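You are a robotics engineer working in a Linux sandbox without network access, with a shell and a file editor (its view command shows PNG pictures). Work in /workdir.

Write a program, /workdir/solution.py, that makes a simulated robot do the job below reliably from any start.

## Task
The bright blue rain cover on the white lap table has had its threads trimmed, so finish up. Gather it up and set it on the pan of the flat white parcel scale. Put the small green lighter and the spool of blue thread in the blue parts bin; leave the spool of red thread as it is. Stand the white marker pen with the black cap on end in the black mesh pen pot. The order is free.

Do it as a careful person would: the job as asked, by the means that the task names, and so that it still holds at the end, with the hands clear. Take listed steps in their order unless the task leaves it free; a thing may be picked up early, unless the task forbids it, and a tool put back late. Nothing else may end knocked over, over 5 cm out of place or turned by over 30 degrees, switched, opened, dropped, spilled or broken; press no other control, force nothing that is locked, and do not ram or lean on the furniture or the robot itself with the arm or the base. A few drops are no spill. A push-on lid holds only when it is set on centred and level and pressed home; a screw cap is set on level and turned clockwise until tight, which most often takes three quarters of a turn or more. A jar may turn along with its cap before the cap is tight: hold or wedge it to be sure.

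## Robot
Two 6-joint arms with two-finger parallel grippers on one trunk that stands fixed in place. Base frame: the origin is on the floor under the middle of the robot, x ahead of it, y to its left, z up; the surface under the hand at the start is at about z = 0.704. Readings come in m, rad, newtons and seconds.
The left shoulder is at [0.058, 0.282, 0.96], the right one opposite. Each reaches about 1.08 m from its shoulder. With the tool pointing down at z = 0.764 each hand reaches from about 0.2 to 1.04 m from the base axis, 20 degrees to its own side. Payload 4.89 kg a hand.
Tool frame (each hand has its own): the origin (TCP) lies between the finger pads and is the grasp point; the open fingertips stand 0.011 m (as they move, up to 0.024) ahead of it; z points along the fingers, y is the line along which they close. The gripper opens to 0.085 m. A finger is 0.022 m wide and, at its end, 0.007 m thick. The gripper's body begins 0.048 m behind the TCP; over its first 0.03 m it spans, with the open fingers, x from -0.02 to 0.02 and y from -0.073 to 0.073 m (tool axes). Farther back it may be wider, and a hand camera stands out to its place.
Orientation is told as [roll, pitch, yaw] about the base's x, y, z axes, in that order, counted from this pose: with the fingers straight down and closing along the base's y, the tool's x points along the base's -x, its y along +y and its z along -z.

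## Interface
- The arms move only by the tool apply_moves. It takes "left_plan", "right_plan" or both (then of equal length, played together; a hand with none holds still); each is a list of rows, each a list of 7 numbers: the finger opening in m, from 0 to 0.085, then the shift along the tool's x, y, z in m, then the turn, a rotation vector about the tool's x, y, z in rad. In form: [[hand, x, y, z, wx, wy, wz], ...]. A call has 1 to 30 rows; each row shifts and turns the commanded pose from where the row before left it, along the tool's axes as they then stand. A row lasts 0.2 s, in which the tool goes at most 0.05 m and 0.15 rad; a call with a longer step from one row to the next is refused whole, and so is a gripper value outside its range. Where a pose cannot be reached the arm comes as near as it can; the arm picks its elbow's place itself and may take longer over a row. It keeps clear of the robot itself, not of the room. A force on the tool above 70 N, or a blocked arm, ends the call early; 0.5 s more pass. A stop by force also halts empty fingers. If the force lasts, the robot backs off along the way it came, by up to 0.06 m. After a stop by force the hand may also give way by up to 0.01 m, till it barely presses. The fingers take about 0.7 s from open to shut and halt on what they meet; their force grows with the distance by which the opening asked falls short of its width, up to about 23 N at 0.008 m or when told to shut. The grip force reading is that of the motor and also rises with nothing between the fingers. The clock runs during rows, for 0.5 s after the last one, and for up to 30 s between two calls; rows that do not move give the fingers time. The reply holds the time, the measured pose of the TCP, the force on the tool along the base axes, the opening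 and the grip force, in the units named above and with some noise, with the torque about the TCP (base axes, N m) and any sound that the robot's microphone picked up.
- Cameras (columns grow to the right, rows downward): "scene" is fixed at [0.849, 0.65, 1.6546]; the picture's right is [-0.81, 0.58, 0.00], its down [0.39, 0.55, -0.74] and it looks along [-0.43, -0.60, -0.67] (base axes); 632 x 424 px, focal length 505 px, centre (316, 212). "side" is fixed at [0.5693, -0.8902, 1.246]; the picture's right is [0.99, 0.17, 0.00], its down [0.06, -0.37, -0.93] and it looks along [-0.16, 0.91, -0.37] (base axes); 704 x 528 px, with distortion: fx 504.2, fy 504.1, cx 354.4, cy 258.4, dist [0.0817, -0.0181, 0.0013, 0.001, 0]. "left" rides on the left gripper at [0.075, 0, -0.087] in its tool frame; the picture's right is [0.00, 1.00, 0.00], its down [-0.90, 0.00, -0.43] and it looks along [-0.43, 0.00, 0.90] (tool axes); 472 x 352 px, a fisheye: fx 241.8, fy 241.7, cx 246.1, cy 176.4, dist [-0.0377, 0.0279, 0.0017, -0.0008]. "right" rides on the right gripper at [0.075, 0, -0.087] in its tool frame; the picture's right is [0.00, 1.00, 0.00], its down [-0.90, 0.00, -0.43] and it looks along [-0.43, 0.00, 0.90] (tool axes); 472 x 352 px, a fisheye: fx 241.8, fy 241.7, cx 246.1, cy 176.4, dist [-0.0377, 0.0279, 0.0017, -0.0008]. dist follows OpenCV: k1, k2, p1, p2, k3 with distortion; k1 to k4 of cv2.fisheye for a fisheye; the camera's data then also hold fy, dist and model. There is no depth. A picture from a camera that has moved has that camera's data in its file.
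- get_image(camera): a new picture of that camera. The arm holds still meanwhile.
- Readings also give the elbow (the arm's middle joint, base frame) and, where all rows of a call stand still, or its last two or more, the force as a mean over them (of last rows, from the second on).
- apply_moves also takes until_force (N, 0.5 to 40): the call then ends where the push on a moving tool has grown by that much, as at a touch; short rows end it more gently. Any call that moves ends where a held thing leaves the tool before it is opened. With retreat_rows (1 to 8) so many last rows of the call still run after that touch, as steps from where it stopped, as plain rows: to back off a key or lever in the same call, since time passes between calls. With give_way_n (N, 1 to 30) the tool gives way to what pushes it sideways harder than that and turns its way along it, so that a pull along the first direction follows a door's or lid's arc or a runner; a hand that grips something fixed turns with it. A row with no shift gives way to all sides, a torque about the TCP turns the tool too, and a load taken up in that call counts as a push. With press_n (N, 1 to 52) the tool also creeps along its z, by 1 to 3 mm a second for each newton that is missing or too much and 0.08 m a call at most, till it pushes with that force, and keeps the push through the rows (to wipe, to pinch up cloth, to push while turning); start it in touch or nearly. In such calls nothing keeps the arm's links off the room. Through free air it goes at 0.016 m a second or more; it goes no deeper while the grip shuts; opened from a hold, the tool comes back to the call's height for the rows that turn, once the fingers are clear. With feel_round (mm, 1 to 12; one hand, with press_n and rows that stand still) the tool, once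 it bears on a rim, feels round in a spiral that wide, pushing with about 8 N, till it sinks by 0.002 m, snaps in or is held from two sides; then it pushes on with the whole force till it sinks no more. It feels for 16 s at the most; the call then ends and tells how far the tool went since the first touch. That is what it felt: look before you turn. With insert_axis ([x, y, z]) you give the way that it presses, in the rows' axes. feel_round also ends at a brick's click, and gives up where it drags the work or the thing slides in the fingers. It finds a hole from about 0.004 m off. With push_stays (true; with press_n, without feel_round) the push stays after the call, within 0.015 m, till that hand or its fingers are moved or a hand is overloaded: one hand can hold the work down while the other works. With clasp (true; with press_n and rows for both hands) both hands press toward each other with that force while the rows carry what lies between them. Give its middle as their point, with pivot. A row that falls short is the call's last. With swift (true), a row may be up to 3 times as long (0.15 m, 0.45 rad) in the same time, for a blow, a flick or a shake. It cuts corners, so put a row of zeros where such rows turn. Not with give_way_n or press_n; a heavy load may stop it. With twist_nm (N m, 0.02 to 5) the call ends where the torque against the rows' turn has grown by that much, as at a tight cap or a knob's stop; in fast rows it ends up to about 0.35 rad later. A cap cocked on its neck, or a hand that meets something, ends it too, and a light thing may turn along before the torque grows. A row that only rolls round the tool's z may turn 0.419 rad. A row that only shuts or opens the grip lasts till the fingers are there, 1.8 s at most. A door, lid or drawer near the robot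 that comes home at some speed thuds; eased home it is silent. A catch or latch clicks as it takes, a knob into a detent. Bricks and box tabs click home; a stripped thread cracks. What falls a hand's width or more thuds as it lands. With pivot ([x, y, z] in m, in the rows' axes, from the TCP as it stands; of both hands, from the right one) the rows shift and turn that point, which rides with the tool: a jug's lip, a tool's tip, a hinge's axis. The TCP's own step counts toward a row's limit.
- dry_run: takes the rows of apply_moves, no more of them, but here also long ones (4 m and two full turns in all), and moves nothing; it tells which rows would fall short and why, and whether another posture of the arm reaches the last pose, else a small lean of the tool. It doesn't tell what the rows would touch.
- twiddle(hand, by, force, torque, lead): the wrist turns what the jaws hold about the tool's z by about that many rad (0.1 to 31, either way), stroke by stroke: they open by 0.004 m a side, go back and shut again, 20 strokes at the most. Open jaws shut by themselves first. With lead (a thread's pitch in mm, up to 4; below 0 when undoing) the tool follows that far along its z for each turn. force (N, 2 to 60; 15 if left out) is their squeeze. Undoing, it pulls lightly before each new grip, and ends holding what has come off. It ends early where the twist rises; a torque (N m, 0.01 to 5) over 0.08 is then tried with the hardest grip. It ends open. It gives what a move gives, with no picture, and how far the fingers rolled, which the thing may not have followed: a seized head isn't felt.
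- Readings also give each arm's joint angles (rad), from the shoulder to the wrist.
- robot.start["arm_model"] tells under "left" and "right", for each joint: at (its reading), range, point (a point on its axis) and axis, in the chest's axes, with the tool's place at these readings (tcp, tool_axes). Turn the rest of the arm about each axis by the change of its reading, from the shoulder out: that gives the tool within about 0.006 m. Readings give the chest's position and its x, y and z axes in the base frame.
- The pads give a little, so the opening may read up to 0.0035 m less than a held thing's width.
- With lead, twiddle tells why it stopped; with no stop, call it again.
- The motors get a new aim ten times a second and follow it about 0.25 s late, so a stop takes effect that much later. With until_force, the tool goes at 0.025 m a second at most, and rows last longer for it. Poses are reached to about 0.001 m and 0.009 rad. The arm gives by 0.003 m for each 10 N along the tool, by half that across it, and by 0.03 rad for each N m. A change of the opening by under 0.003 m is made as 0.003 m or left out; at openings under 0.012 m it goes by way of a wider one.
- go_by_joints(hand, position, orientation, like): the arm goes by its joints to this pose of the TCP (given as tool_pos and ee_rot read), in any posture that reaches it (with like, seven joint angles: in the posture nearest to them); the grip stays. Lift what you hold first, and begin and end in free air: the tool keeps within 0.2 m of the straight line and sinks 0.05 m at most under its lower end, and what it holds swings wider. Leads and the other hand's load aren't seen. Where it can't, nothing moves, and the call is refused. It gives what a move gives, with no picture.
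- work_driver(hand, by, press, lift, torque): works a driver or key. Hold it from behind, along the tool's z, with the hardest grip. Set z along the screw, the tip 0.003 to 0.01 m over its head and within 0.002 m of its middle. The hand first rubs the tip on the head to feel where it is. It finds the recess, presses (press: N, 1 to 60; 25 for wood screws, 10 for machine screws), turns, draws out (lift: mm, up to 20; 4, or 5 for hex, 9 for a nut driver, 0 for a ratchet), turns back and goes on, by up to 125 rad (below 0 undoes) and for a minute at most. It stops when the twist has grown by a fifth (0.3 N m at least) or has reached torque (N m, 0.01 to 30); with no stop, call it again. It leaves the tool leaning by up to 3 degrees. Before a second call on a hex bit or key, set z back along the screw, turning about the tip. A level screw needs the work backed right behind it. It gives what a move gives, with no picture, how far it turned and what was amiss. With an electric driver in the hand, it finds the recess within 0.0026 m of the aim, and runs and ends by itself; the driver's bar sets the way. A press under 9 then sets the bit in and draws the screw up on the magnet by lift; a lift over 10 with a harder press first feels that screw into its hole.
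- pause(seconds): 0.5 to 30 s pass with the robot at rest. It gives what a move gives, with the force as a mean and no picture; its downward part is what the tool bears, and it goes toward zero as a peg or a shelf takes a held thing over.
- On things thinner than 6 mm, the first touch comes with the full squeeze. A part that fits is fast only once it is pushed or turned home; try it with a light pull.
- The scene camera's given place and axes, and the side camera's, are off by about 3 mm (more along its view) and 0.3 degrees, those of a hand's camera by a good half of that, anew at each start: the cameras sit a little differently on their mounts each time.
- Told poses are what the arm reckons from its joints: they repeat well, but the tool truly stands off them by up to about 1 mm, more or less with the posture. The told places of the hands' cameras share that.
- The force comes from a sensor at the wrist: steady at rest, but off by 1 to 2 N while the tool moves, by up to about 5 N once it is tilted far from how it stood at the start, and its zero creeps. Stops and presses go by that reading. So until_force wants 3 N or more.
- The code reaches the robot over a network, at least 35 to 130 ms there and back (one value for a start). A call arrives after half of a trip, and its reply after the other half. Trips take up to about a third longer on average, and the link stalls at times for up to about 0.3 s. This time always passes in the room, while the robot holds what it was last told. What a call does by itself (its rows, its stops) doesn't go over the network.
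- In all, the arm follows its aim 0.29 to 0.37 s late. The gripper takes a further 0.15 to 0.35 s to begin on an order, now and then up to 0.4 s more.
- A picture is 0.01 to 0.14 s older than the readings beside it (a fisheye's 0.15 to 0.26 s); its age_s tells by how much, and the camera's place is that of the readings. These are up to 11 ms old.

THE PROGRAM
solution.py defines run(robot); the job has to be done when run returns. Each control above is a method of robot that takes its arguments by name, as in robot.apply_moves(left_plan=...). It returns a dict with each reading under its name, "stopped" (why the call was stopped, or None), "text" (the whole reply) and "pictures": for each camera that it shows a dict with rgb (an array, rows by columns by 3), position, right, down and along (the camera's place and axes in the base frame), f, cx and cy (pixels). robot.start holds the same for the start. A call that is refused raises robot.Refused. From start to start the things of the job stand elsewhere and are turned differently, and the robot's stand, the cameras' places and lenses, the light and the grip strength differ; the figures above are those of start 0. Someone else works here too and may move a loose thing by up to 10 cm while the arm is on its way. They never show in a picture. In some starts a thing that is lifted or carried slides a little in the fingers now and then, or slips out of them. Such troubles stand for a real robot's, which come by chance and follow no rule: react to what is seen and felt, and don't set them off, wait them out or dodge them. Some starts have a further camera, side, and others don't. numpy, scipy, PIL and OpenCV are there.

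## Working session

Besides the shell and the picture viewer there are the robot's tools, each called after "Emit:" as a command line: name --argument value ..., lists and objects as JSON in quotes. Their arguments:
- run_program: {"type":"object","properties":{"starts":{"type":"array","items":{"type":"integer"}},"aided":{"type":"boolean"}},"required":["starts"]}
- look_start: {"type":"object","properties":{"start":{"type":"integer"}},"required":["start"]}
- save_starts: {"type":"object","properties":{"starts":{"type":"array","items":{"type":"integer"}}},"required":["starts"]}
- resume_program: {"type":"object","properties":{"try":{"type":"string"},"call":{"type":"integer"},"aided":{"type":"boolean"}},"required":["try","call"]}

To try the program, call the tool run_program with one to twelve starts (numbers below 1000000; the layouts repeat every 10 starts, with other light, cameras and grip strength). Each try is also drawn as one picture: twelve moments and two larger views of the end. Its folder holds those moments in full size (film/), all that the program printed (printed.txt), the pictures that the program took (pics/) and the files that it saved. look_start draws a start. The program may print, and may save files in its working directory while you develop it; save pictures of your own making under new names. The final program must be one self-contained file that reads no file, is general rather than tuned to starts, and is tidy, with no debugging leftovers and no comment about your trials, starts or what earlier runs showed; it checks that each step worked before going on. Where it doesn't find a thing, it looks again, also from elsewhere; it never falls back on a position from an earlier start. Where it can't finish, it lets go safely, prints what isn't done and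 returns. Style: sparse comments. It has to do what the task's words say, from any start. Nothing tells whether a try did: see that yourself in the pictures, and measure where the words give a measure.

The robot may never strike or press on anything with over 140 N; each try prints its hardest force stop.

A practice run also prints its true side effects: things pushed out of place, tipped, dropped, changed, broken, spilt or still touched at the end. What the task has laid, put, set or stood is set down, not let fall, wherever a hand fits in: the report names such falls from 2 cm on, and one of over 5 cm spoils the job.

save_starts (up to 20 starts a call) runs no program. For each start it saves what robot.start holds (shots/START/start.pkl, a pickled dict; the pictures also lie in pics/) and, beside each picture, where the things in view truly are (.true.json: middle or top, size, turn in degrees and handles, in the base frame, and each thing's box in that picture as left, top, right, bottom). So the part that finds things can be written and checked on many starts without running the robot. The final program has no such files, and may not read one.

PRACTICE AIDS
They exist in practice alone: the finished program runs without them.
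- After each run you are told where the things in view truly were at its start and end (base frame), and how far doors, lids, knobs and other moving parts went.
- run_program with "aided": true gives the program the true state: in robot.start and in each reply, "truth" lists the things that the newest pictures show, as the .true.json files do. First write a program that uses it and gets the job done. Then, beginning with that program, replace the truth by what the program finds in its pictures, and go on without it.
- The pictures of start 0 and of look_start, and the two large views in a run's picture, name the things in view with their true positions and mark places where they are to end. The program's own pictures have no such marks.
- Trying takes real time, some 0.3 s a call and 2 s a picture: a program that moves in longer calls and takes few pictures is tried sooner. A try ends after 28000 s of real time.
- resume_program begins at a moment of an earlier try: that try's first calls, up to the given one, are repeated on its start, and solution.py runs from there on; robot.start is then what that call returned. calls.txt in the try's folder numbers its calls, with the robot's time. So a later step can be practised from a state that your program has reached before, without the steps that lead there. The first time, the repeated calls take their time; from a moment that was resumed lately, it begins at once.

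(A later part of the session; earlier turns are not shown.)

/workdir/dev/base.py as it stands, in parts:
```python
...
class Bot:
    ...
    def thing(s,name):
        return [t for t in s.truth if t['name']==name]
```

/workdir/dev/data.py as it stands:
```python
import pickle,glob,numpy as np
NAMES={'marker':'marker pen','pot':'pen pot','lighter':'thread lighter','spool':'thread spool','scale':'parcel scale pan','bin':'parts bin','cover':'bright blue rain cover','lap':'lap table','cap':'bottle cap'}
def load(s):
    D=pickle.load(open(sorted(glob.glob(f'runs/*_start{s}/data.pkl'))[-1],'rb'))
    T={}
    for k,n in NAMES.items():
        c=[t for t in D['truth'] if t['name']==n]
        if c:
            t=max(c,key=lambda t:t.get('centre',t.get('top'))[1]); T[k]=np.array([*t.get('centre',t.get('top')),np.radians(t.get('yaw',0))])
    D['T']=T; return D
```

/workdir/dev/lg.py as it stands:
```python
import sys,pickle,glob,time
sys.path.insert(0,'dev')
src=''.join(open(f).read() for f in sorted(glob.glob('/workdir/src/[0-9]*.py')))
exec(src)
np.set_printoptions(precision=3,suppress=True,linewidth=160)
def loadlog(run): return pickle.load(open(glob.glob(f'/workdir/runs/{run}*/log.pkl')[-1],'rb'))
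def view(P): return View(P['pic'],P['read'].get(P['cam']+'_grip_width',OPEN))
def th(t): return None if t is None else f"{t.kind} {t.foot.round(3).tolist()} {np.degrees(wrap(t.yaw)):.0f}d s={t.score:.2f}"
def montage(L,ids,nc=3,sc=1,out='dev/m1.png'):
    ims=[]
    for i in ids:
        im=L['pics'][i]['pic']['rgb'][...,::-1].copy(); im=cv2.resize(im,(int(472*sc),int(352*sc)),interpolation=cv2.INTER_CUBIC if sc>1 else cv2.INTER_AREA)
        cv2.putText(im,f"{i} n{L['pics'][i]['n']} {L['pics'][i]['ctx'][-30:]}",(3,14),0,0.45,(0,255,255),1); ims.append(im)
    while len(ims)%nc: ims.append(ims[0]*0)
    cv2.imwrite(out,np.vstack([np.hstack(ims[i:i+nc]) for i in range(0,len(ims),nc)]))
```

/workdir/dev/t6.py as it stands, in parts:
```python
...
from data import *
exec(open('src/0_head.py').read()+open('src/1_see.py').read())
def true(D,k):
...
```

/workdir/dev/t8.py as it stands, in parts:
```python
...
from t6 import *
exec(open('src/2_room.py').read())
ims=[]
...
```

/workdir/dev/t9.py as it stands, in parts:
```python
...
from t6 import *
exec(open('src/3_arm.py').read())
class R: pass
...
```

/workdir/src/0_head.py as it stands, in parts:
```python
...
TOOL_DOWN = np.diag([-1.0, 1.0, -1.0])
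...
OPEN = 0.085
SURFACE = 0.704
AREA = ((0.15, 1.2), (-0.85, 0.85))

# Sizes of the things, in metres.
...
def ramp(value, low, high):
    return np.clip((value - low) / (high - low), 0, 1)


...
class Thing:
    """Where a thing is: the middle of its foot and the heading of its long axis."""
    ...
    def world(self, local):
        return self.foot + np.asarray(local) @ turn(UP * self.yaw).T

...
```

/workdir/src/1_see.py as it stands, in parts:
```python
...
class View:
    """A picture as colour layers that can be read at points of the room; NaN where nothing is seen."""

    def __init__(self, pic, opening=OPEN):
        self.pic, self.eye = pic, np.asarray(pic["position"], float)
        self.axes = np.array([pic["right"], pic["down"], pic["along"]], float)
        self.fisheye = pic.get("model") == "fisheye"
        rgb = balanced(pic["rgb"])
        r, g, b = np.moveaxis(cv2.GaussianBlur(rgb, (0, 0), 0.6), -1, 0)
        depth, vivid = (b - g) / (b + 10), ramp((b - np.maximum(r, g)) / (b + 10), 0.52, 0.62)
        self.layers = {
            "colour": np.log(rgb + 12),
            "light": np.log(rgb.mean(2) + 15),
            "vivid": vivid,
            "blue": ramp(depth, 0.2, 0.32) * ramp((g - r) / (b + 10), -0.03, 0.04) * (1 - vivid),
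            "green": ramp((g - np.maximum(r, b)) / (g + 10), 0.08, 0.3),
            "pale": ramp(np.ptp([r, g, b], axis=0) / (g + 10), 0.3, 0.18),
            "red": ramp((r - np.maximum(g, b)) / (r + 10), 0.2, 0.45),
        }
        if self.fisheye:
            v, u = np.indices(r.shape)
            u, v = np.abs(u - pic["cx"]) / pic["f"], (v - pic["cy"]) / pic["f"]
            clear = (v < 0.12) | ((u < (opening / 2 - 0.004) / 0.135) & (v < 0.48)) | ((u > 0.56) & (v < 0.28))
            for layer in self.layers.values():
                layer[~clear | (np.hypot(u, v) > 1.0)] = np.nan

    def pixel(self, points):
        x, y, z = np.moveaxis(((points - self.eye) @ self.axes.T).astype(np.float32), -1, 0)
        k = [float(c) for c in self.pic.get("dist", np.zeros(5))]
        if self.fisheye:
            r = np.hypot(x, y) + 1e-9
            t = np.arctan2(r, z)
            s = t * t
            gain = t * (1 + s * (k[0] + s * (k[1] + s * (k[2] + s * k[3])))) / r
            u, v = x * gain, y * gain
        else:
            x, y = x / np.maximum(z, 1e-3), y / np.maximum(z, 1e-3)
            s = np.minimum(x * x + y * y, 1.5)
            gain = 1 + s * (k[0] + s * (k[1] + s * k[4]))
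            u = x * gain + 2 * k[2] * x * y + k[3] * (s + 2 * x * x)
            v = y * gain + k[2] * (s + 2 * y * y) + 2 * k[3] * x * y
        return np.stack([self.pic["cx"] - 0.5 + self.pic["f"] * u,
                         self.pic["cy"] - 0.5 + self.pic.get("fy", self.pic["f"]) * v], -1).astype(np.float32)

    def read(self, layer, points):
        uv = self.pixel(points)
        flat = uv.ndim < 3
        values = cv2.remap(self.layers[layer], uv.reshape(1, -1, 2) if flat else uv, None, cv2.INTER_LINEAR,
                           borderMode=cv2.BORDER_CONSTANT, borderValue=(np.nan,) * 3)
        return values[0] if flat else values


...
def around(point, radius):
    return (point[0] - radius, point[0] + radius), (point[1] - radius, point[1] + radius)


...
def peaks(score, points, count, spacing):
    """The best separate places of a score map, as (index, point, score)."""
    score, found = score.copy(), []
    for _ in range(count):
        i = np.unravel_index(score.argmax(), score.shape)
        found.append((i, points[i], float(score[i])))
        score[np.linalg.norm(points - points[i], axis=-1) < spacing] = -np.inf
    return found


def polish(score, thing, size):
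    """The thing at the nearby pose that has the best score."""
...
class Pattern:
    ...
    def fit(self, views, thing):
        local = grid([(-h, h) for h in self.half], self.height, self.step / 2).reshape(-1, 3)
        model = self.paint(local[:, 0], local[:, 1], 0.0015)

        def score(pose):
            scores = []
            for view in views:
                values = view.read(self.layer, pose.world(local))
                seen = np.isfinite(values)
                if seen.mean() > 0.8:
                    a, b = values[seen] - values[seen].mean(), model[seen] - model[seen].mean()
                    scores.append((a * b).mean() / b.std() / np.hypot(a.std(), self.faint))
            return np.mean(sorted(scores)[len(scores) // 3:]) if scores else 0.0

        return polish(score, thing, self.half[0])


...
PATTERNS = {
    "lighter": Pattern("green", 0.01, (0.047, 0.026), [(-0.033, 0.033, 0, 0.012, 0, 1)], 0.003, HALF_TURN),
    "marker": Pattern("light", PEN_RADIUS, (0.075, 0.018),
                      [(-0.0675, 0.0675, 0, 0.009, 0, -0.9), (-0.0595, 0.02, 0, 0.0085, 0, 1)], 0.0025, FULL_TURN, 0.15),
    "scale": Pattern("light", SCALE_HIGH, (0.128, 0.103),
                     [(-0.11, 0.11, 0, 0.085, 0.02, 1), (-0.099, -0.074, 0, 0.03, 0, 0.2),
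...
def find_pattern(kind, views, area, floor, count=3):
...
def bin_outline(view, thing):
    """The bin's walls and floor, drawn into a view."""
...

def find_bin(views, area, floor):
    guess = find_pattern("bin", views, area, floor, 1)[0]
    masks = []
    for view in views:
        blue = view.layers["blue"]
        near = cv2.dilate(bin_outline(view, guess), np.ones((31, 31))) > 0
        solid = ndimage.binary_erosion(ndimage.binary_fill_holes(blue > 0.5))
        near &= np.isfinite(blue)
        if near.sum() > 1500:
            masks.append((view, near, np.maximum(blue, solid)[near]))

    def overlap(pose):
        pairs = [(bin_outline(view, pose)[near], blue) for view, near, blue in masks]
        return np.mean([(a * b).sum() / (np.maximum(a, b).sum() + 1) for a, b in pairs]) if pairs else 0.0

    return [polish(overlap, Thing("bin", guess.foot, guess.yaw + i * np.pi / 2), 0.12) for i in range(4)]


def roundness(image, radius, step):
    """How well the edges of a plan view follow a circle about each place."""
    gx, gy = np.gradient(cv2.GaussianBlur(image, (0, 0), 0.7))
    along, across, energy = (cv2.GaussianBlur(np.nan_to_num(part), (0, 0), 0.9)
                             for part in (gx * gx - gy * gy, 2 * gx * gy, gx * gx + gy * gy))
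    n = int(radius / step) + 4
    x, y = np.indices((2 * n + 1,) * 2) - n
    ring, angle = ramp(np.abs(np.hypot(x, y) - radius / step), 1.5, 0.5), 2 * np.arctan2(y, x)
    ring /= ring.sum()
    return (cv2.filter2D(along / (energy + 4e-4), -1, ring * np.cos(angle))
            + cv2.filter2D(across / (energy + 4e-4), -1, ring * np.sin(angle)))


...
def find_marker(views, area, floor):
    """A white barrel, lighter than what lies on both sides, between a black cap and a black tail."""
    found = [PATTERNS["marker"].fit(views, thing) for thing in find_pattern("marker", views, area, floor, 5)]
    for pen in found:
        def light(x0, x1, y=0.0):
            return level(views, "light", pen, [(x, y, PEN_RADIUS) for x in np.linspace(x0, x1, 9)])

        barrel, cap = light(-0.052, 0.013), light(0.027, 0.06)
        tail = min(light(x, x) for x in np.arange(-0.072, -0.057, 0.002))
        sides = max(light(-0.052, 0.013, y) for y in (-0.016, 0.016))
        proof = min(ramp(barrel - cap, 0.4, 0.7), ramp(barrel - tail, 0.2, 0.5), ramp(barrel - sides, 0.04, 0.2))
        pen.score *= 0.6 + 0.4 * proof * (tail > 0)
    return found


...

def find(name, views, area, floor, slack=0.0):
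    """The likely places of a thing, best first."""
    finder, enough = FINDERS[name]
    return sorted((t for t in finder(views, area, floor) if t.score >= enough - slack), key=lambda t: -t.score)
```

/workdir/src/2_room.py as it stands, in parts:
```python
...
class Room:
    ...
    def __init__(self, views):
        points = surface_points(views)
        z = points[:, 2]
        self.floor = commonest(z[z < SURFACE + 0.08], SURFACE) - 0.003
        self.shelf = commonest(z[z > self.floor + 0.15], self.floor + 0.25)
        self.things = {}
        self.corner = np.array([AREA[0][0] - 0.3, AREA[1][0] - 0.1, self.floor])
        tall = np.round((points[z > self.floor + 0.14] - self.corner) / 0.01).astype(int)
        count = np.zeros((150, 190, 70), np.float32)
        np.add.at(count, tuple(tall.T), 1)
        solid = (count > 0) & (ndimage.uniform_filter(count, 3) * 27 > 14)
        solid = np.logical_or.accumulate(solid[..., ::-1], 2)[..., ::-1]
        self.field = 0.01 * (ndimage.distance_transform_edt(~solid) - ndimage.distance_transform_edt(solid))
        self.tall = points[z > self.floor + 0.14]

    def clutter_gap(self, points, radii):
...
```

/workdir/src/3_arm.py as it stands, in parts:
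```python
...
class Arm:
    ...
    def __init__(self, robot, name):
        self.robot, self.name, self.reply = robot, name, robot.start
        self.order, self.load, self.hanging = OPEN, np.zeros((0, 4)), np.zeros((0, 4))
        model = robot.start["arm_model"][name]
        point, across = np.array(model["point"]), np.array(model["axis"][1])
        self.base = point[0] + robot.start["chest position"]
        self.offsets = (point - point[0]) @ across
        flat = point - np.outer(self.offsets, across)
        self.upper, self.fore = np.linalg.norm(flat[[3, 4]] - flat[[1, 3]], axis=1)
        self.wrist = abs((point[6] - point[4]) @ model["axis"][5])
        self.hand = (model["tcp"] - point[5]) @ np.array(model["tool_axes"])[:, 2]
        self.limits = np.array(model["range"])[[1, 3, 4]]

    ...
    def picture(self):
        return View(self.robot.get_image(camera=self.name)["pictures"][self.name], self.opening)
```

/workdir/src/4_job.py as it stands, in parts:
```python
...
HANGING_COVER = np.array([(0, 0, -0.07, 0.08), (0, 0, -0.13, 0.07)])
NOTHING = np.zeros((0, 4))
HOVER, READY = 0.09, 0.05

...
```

View /workdir/dev/m1.png

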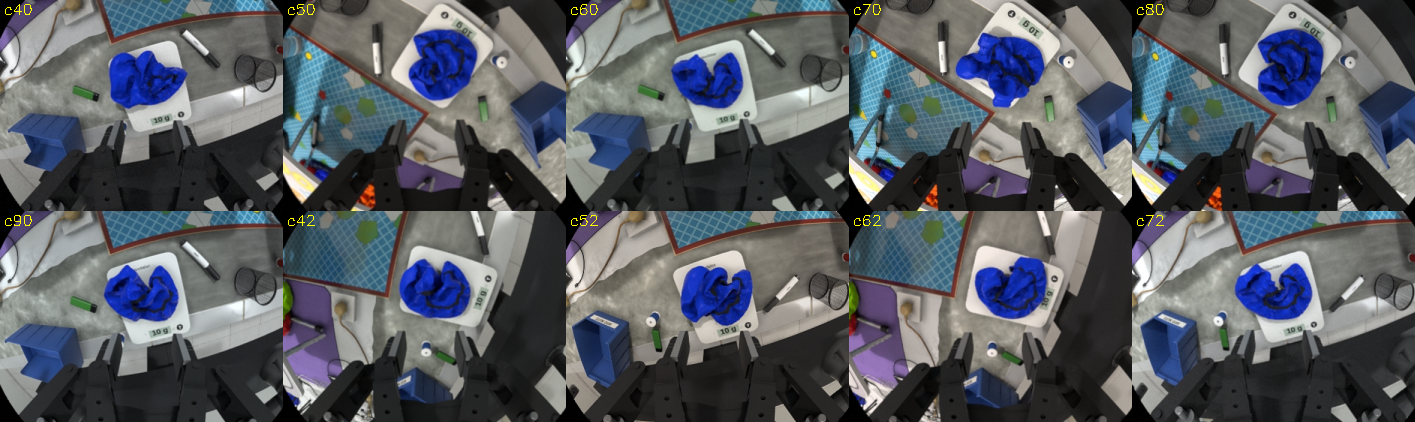

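```bash
cd /workdir; python3 - <<'E'
import re
def sub(f,a,b,cnt=1):
    s=open(f).read(); assert s.count(a)>=1,(f,a); open(f,'w').write(s.replace(a,b,cnt))
def between(f,a,b,new):
    s=open(f).read(); i=s.index(a); j=s.index(b,i); open(f,'w').write(s[:i]+new+s[j:])
f='src/1_see.py'
sub(f,'def __init__(self, pic, opening=OPEN):','def __init__(self, pic, opening=OPEN, held=NOTHING):')
between(f,'        if self.fisheye:\n            v, u = np.indices','    def pixel','''        if self.fisheye:
            v, u = np.indices(r.shape)
            u, v = np.abs(u - pic["cx"]) / pic["f"], (v - pic["cy"]) / pic["f"]
            between, beside = (u < (opening / 2 - 0.004) / 0.135) & (v < 0.48), (u > 0.25 + 3.7 * opening) & (v < 0.28)
            hidden = (~((v < 0.07 + 0.6 * opening) | between | beside) | (np.hypot(u, v) > 1.0)).astype(np.uint8)
            for ball in held:
                size = 1.4 * pic["f"] * ball[3] / np.linalg.norm(ball[:3] - self.eye)
                cv2.circle(hidden, self.pixel(ball[:3]).astype(int).tolist(), int(size) + 3, 1, -1)
            for layer in self.layers.values():
                layer[hidden > 0] = np.nan

''')
sub(f,'        return polish(score, thing, self.half[0])','''        thing = polish(score, thing, self.half[0])
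        thing.yaw *= len(self.turns) > 1
        return thing''')
between(f,'def find_bin(','def roundness','''def fit_bin(views, guess, turned=0.0):
    masks = []
    for view in views:
        blue = view.layers["blue"]
        near = (cv2.dilate(bin_outline(view, guess), np.ones((31, 31))) > 0) & np.isfinite(blue)
        solid = ndimage.binary_erosion(ndimage.binary_fill_holes(blue > 0.5))
        if near.sum() > 1500:
            masks.append((view, near, np.maximum(blue, solid)[near]))

    def overlap(pose):
        pairs = [(bin_outline(view, pose)[near], blue) for view, near, blue in masks]
        return np.mean([(a * b).sum() / (np.maximum(a, b).sum() + 1) for a, b in pairs]) if pairs else 0.0

    return polish(overlap, Thing("bin", guess.foot, guess.yaw + turned), 0.12)


def find_bin(views, area, floor):
    guess = find_pattern("bin", views, area, floor, 1)[0]
    return [fit_bin(views, guess, i * np.pi / 2) for i in range(4)]


''')
sub(f,'''    found = [PATTERNS["marker"].fit(views, thing) for thing in find_pattern("marker", views, area, floor, 5)]
''','''    found = find_pattern("marker", views, area, floor, 5)
    found += [Thing("marker", pen.world([-0.04, 0, 0]), pen.yaw + np.pi) for pen in found]
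    found = [PATTERNS["marker"].fit(views, pen) for pen in found]
''')
sub(f,'''def find(name, views''','''def refit(views, thing):
    return fit_bin(views, thing) if thing.kind == "bin" else PATTERNS[thing.kind].fit(views, thing)


def find(name, views''')
sub('src/0_head.py','AREA = ','NOTHING = np.zeros((0, 4))\nAREA = ')
sub('src/4_job.py','NOTHING = np.zeros((0, 4))\n','')
sub('src/3_arm.py','OPEN, np.zeros((0, 4)), np.zeros((0, 4))','OPEN, NOTHING, NOTHING')
sub('src/3_arm.py','''        return View(self.robot.get_image(camera=self.name)["pictures"][self.name], self.opening)''','''        position, axes = self.pose
        held = np.column_stack([position + self.load[:, :3] @ axes.T, self.load[:, 3]])
        return View(self.robot.get_image(camera=self.name)["pictures"][self.name], self.opening, held)''')
f='src/2_room.py'
sub(f,'''        tall = np.round((points[z > self.floor + 0.14] - self.corner) / 0.01).astype(int)
''','''        self.tall = points[(z > self.floor + 0.14) & (points[:, 0] > TRUNK)]
        tall = np.round((self.tall - self.corner) / 0.01).astype(int)
''')
sub(f,'''        self.tall = points[z > self.floor + 0.14]
''','')
sub('src/0_head.py','SURFACE = 0.704\n','SURFACE = 0.704\nTRUNK = 0.27\n')
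E
python3 - <<'E'
exec(open('/workdir/dev/lg.py').read())
L=loadlog('006')
def vw(i,load=None):
    P=L['pics'][i]; c=P['cam']; held=NOTHING
    if load is not None:
        ax=Rotation.from_euler("xyz",P['read'][c+'_ee_rot']).as_matrix()@TOOL_DOWN
        held=np.column_stack([np.array(P['read'][c+'_tool_pos'])+load[:,:3]@ax.T,load[:,3]])
    return View(P['pic'],P['read'][c+'_grip_width'],held)
B=Thing('bin',np.array([0.324,0.344,0.7006]),np.radians(71))
li=np.array([(x-0.01,y,0.019,0.006) for x in np.linspace(-.04,.04,5) for y in (-.006,.006)])
sp=np.array([(0,0,0.012,0.014),(0,0,0,0.014)])
for i in (17,18,19,20,25,26,27,28):
    v=vw(i,li if i<21 else sp)
    print(i,th(refit([v],B)), '| moved', [th(refit([v],Thing('bin',B.foot+d,B.yaw))) [4:] for d in ([0.03,0,0],[0,0.08,0])])
for i in (24,54,56,58): print(i,th(refit([vw(i)],Thing('spool',np.array([0.293,0.087,0.7006])))), th(refit([vw(i)],Thing('spool',np.array([0.33,0.11,0.7006])))))
print([th(t) for t in find('marker',[vw(33)],around((0.44,-0.17),0.19),0.7006)])
E
```

```text
17 bin [0.322, 0.345, 0.701] 71d s=0.92 | moved ['[0.321, 0.344, 0.701] 72d s=0.92', '[0.323, 0.345, 0.701] 70d s=0.95']
18 bin [0.323, 0.347, 0.701] 70d s=0.97 | moved ['[0.326, 0.346, 0.701] 70d s=0.99', '[0.341, 0.4, 0.701] 70d s=0.87']
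19 bin [0.319, 0.344, 0.701] 73d s=0.95 | moved ['[0.317, 0.344, 0.701] 74d s=0.95', '[0.331, 0.323, 0.701] 85d s=0.96']
20 bin [0.327, 0.345, 0.701] 71d s=0.98 | moved ['[0.327, 0.345, 0.701] 71d s=0.99', '[0.36, 0.346, 0.701] 84d s=0.89']
25 bin [0.325, 0.343, 0.701] 71d s=0.98 | moved ['[0.325, 0.343, 0.701] 71d s=0.99', '[0.32, 0.384, 0.701] 86d s=0.94']
26 bin [0.327, 0.344, 0.701] 71d s=0.93 | moved ['[0.327, 0.345, 0.701] 71d s=0.94', '[0.361, 0.345, 0.701] 84d s=0.84']
27 bin [0.322, 0.347, 0.701] 70d s=0.98 | moved ['[0.326, 0.346, 0.701] 71d s=0.99', '[0.322, 0.348, 0.701] 70d s=0.99']
28 bin [0.327, 0.345, 0.701] 71d s=0.93 | moved ['[0.327, 0.345, 0.701] 71d s=0.94', '[0.36, 0.346, 0.701] 85d s=0.84']
24 spool [0.29, 0.085, 0.701] 0d s=0.84 spool [0.33, 0.11, 0.701] 0d s=0.00
54 spool [0.293, 0.085, 0.701] 0d s=0.83 spool [0.33, 0.11, 0.701] 0d s=0.00
56 spool [0.292, 0.085, 0.701] 0d s=0.85 spool [0.33, 0.11, 0.701] 0d s=0.00
58 spool [0.292, 0.085, 0.701] 0d s=0.84 spool [0.33, 0.11, 0.701] 0d s=0.00
['marker [0.446, -0.173, 0.701] -145d s=0.76', 'marker [0.479, -0.15, 0.701] 35d s=0.73']
```

```bash
cd /workdir; cat dev/t6.py; python3 - <<'E'
exec(open('/workdir/dev/lg.py').read())
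from data import load
for s in range(20,30):
    D=load(s); T=D['T']['marker']; 
    sets=[[View(P) for P in D['survey']]]+[[View(P)] for k,v in D.items() if k=='close' for P in (v.get('marker') if isinstance(v,dict) else [])]
    if s==20: print(D.keys(), type(D.get('close')))
E
```

```text
import sys,time,glob;sys.path.insert(0,'dev')
from data import *
exec(open('src/0_head.py').read()+open('src/1_see.py').read())
def true(D,k):
    if k=='red spool':
        p=D['T']['scale'];R=turn(UP*(p[3]+np.pi/2));return np.append(p[:3]+R@[0.012,-0.44,0],0)
    t=D['T'][k].copy()
    if k=='scale': t[3]+=np.pi/2; t[:2]-=0.018*heading(t[3])[:2]
    if k=='bin': t[3]-=np.pi/2
    if k=='lighter': t[:2]+=0.0077*heading(t[3])[:2]
    return t
def show(k,L,t):
    a=L[0]; dy=wrap(a.yaw-t[3]) if k!='lighter' else wrap(2*(a.yaw-t[3]))/2
    o=[b.score for b in L if apart(b.foot,a.foot)>0.02 or b.kind!=a.kind]
    return f"{apart(a.foot,t)*1000:4.1f}mm {np.degrees(dy) if k not in('pot','spool','red spool') else 0:4.1f}d {a.score:.2f}/{max(o,default=0):.2f}"
if __name__=='__main__':
  Ds=[load(s) for s in range(20,30)]
  for D in Ds: D['V']=[View(P) for P in D['survey']+[D['start']['pictures'][c] for c in HANDS]]
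  for k in sys.argv[1:]:
    print(k)
    for D in Ds:
        t=true(D,k);t0=time.time()
        a=find(k,D['V'],AREA,0.7,9);t1=time.time()
        b=find(k,[View(D['close'].get(k,D['close']['pot']))],around(t,0.25 if k in('bin','scale') else 0.15),0.7,9)
        print('  ',show(k,a,t),' | ',show(k,b,t),f' {t1-t0:.1f}s {time.time()-t1:.1f}s')Traceback (most recent call last):
  File "<stdin>", line 5, in <module>
  File "<string>", line 96, in __init__
TypeError: string indices must be integers, not 'str'
```

```bash
cd /workdir; python3 - <<'E'
s=open('src/1_see.py').read()
a='''        proof = min(ramp(barrel - cap, 0.4, 0.7), ramp(barrel - tail, 0.2, 0.5), ramp(barrel - sides, 0.04, 0.2))
'''
b='''        proof = min(ramp(barrel - cap, 0.4, 0.7), ramp(barrel - tail, 0.2, 0.5), ramp(cap - tail, 0.55, 0.25),
                    ramp(barrel - sides, 0.04, 0.2))
'''
assert a in s
s=s.replace(a,b).replace("barrel, cap = light(-0.052, 0.013), light(0.027, 0.06)","barrel, cap = light(-0.052, 0.013), min(light(0.027, 0.06, y) for y in (-0.004, 0, 0.004))")
open('src/1_see.py','w').write(s)
E
python3 dev/t6.py marker spool; python3 - <<'E'
exec(open('/workdir/dev/lg.py').read())
L=loadlog('006')
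for i,P in enumerate(L['pics']):
    if 'marker' in P['ctx'] and P['ctx'].endswith('marker') and 'pick' in P['ctx']: print(i,[th(t) for t in find('marker',[view(P)],around((0.44,-0.17),0.19),0.7006,0.15)[:4]])
E
```

```text
marker
    2.0mm -1.4d 0.80/0.73  |   3.2mm -1.0d 0.84/0.76  3.4s 0.4s
    2.0mm -1.7d 0.79/0.59  |   4.8mm -0.6d 0.78/0.61  3.2s 0.4s
    1.9mm  0.6d 0.85/0.45  |   1.5mm  1.3d 0.83/0.38  3.0s 0.3s
    0.3mm -0.2d 0.79/0.49  |   2.1mm -0.1d 0.83/0.63  2.8s 0.3s
    3.3mm -1.4d 0.76/0.37  |   4.5mm -1.3d 0.79/0.43  2.9s 0.3s
    0.7mm  0.8d 0.71/0.37  |   2.7mm  0.2d 0.85/0.41  2.9s 0.4s
    5.8mm -0.4d 0.85/0.56  |   2.1mm -0.3d 0.87/0.37  3.0s 0.3s
    2.9mm -0.3d 0.79/0.72  |   0.5mm -0.2d 0.83/0.42  3.0s 0.4s
    3.0mm -1.1d 0.80/0.70  |   1.7mm -0.2d 0.88/0.76  3.0s 0.4s
    3.2mm -1.5d 0.81/0.52  |   5.7mm -1.3d 0.81/0.40  3.0s 0.4s
spool
    1.9mm  0.0d 0.74/0.46  |   1.9mm  0.0d 0.00/0.00  1.5s 0.3s
    0.7mm  0.0d 0.75/0.44  |   0.9mm  0.0d 0.71/0.42  1.6s 0.4s
    1.8mm  0.0d 0.70/0.29  |   1.6mm  0.0d 0.00/0.00  1.5s 0.3s
    1.0mm  0.0d 0.76/0.44  |   0.8mm  0.0d 0.00/0.00  1.5s 0.3s
    2.8mm  0.0d 0.67/0.56  |   2.0mm  0.0d 0.74/0.16  1.5s 0.3s
    1.4mm  0.0d 0.66/0.33  |   1.6mm  0.0d 0.72/0.00  1.4s 0.3s
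    2.5mm  0.0d 0.74/0.25  |   1.3mm  0.0d 0.84/0.05  1.4s 0.3s
    1.9mm  0.0d 0.64/0.44  |   2.8mm  0.0d 0.50/0.21  1.4s 0.4s
    2.2mm  0.0d 0.72/0.35  |   1.4mm  0.0d 0.78/0.04  1.5s 0.4s
    2.2mm  0.0d 0.75/0.37  |   0.5mm  0.0d 0.19/0.07  1.6s 0.3s
33 ['marker [0.446, -0.173, 0.701] -145d s=0.76', 'marker [0.479, -0.15, 0.701] 35d s=0.73']
34 ['marker [0.444, -0.177, 0.701] -146d s=0.87', 'marker [0.477, -0.154, 0.701] 34d s=0.79']
35 ['marker [0.443, -0.177, 0.701] -146d s=0.85', 'marker [0.476, -0.154, 0.701] 35d s=0.76']
66 ['marker [0.446, -0.173, 0.701] -145d s=0.76', 'marker [0.479, -0.15, 0.701] 36d s=0.73']
67 ['marker [0.444, -0.177, 0.701] -145d s=0.85', 'marker [0.477, -0.154, 0.701] 35d s=0.77']
89 ['marker [0.45, -0.174, 0.701] -145d s=0.76', 'marker [0.482, -0.151, 0.701] 36d s=0.72']
90 ['marker [0.447, -0.177, 0.701] -145d s=0.85', 'marker [0.479, -0.155, 0.701] 35d s=0.77']
112 ['marker [0.449, -0.174, 0.701] -145d s=0.76', 'marker [0.482, -0.151, 0.701] 36d s=0.73']
113 ['marker [0.484, -0.15, 0.701] 35d s=0.75', 'marker [0.452, -0.173, 0.701] -145d s=0.70']
114 ['marker [0.447, -0.178, 0.701] -145d s=0.86', 'marker [0.48, -0.156, 0.701] 35d s=0.79', 'marker [0.493, 0.018, 0.701] -177d s=0.51']
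115 ['marker [0.483, -0.15, 0.701] 36d s=0.76', 'marker [0.452, -0.173, 0.701] -145d s=0.68']
116 ['marker [0.447, -0.178, 0.701] -145d s=0.86', 'marker [0.479, -0.156, 0.701] 35d s=0.79', 'marker [0.492, 0.018, 0.701] -177d s=0.57']
```

```bash
cd /workdir; python3 - <<'E'
s=open('src/1_see.py').read()
i=s.index('        barrel, cap = light(-0.052'); j=s.index('    return found',i)
s=s[:i]+'''        def darkness(x0, x1):
            return min(light(x0, x1, y) for y in (-0.015, 0.015)) - min(light(x0, x1, y) for y in (-0.004, 0, 0.004))

        barrel, cap = light(-0.052, 0.013), light(0.027, 0.06)
        tail = min(light(x, x) for x in np.arange(-0.072, -0.057, 0.002))
        sides = max(light(-0.052, 0.013, y) for y in (-0.016, 0.016))
        proof = min(ramp(barrel - cap, 0.4, 0.7), ramp(barrel - tail, 0.2, 0.5), ramp(barrel - sides, 0.04, 0.2),
                    ramp(darkness(0.034, 0.06) - darkness(-0.1, -0.074), -0.2, 0.1))
        pen.score *= 0.6 + 0.4 * proof * (tail > 0)
'''+s[j:]
open('src/1_see.py','w').write(s)
E
python3 dev/t6.py marker; python3 - <<'E'
exec(open('/workdir/dev/lg.py').read())
L=loadlog('006')
for i,P in enumerate(L['pics']):
    if 'marker' in P['ctx'] and P['ctx'].endswith('marker') and 'pick' in P['ctx']: print(i,[th(t) for t in find('marker',[view(P)],around((0.44,-0.17),0.19),0.7006,0.15)[:4]])
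E
```

```text
marker
    2.0mm -1.4d 0.80/0.46  |   3.2mm -1.0d 0.84/0.55  3.0s 0.4s
    2.0mm -1.7d 0.79/0.42  |   4.8mm -0.6d 0.78/0.38  3.0s 0.4s
    1.9mm  0.6d 0.85/0.40  |   1.5mm  1.3d 0.83/0.38  2.9s 0.3s
    0.3mm -0.2d 0.79/0.41  |   2.1mm -0.1d 0.83/0.44  2.8s 0.3s
    3.3mm -1.4d 0.76/0.37  |   4.5mm -1.3d 0.79/0.42  2.8s 0.3s
    0.7mm  0.8d 0.71/0.37  |   2.7mm  0.2d 0.85/0.41  2.7s 0.3s
    5.8mm -0.4d 0.85/0.48  |   2.1mm -0.3d 0.87/0.37  2.8s 0.3s
    2.9mm -0.3d 0.79/0.55  |   0.5mm -0.2d 0.83/0.42  2.8s 0.3s
    3.0mm -1.1d 0.80/0.59  |   1.7mm -0.2d 0.88/0.46  2.6s 0.4s
    3.2mm -1.5d 0.77/0.64  |   5.7mm -1.3d 0.81/0.52  2.8s 0.4s
33 ['marker [0.446, -0.173, 0.701] -145d s=0.76', 'marker [0.479, -0.15, 0.701] 35d s=0.50']
34 ['marker [0.444, -0.177, 0.701] -146d s=0.87', 'marker [0.477, -0.154, 0.701] 34d s=0.47']
35 ['marker [0.443, -0.177, 0.701] -146d s=0.85', 'marker [0.476, -0.154, 0.701] 35d s=0.49']
66 ['marker [0.446, -0.173, 0.701] -145d s=0.76', 'marker [0.479, -0.15, 0.701] 36d s=0.56']
67 ['marker [0.444, -0.177, 0.701] -145d s=0.85']
89 ['marker [0.45, -0.174, 0.701] -145d s=0.76', 'marker [0.482, -0.151, 0.701] 36d s=0.51']
90 ['marker [0.447, -0.177, 0.701] -145d s=0.85', 'marker [0.479, -0.155, 0.701] 35d s=0.56']
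112 ['marker [0.449, -0.174, 0.701] -145d s=0.76', 'marker [0.482, -0.151, 0.701] 36d s=0.55']
113 ['marker [0.452, -0.173, 0.701] -145d s=0.70']
114 ['marker [0.447, -0.178, 0.701] -145d s=0.86', 'marker [0.48, -0.156, 0.701] 35d s=0.56', 'marker [0.493, 0.018, 0.701] -177d s=0.51']
115 ['marker [0.452, -0.173, 0.701] -145d s=0.71']
116 ['marker [0.447, -0.178, 0.701] -145d s=0.86', 'marker [0.492, 0.018, 0.701] -177d s=0.57', 'marker [0.479, -0.156, 0.701] 35d s=0.56']
```

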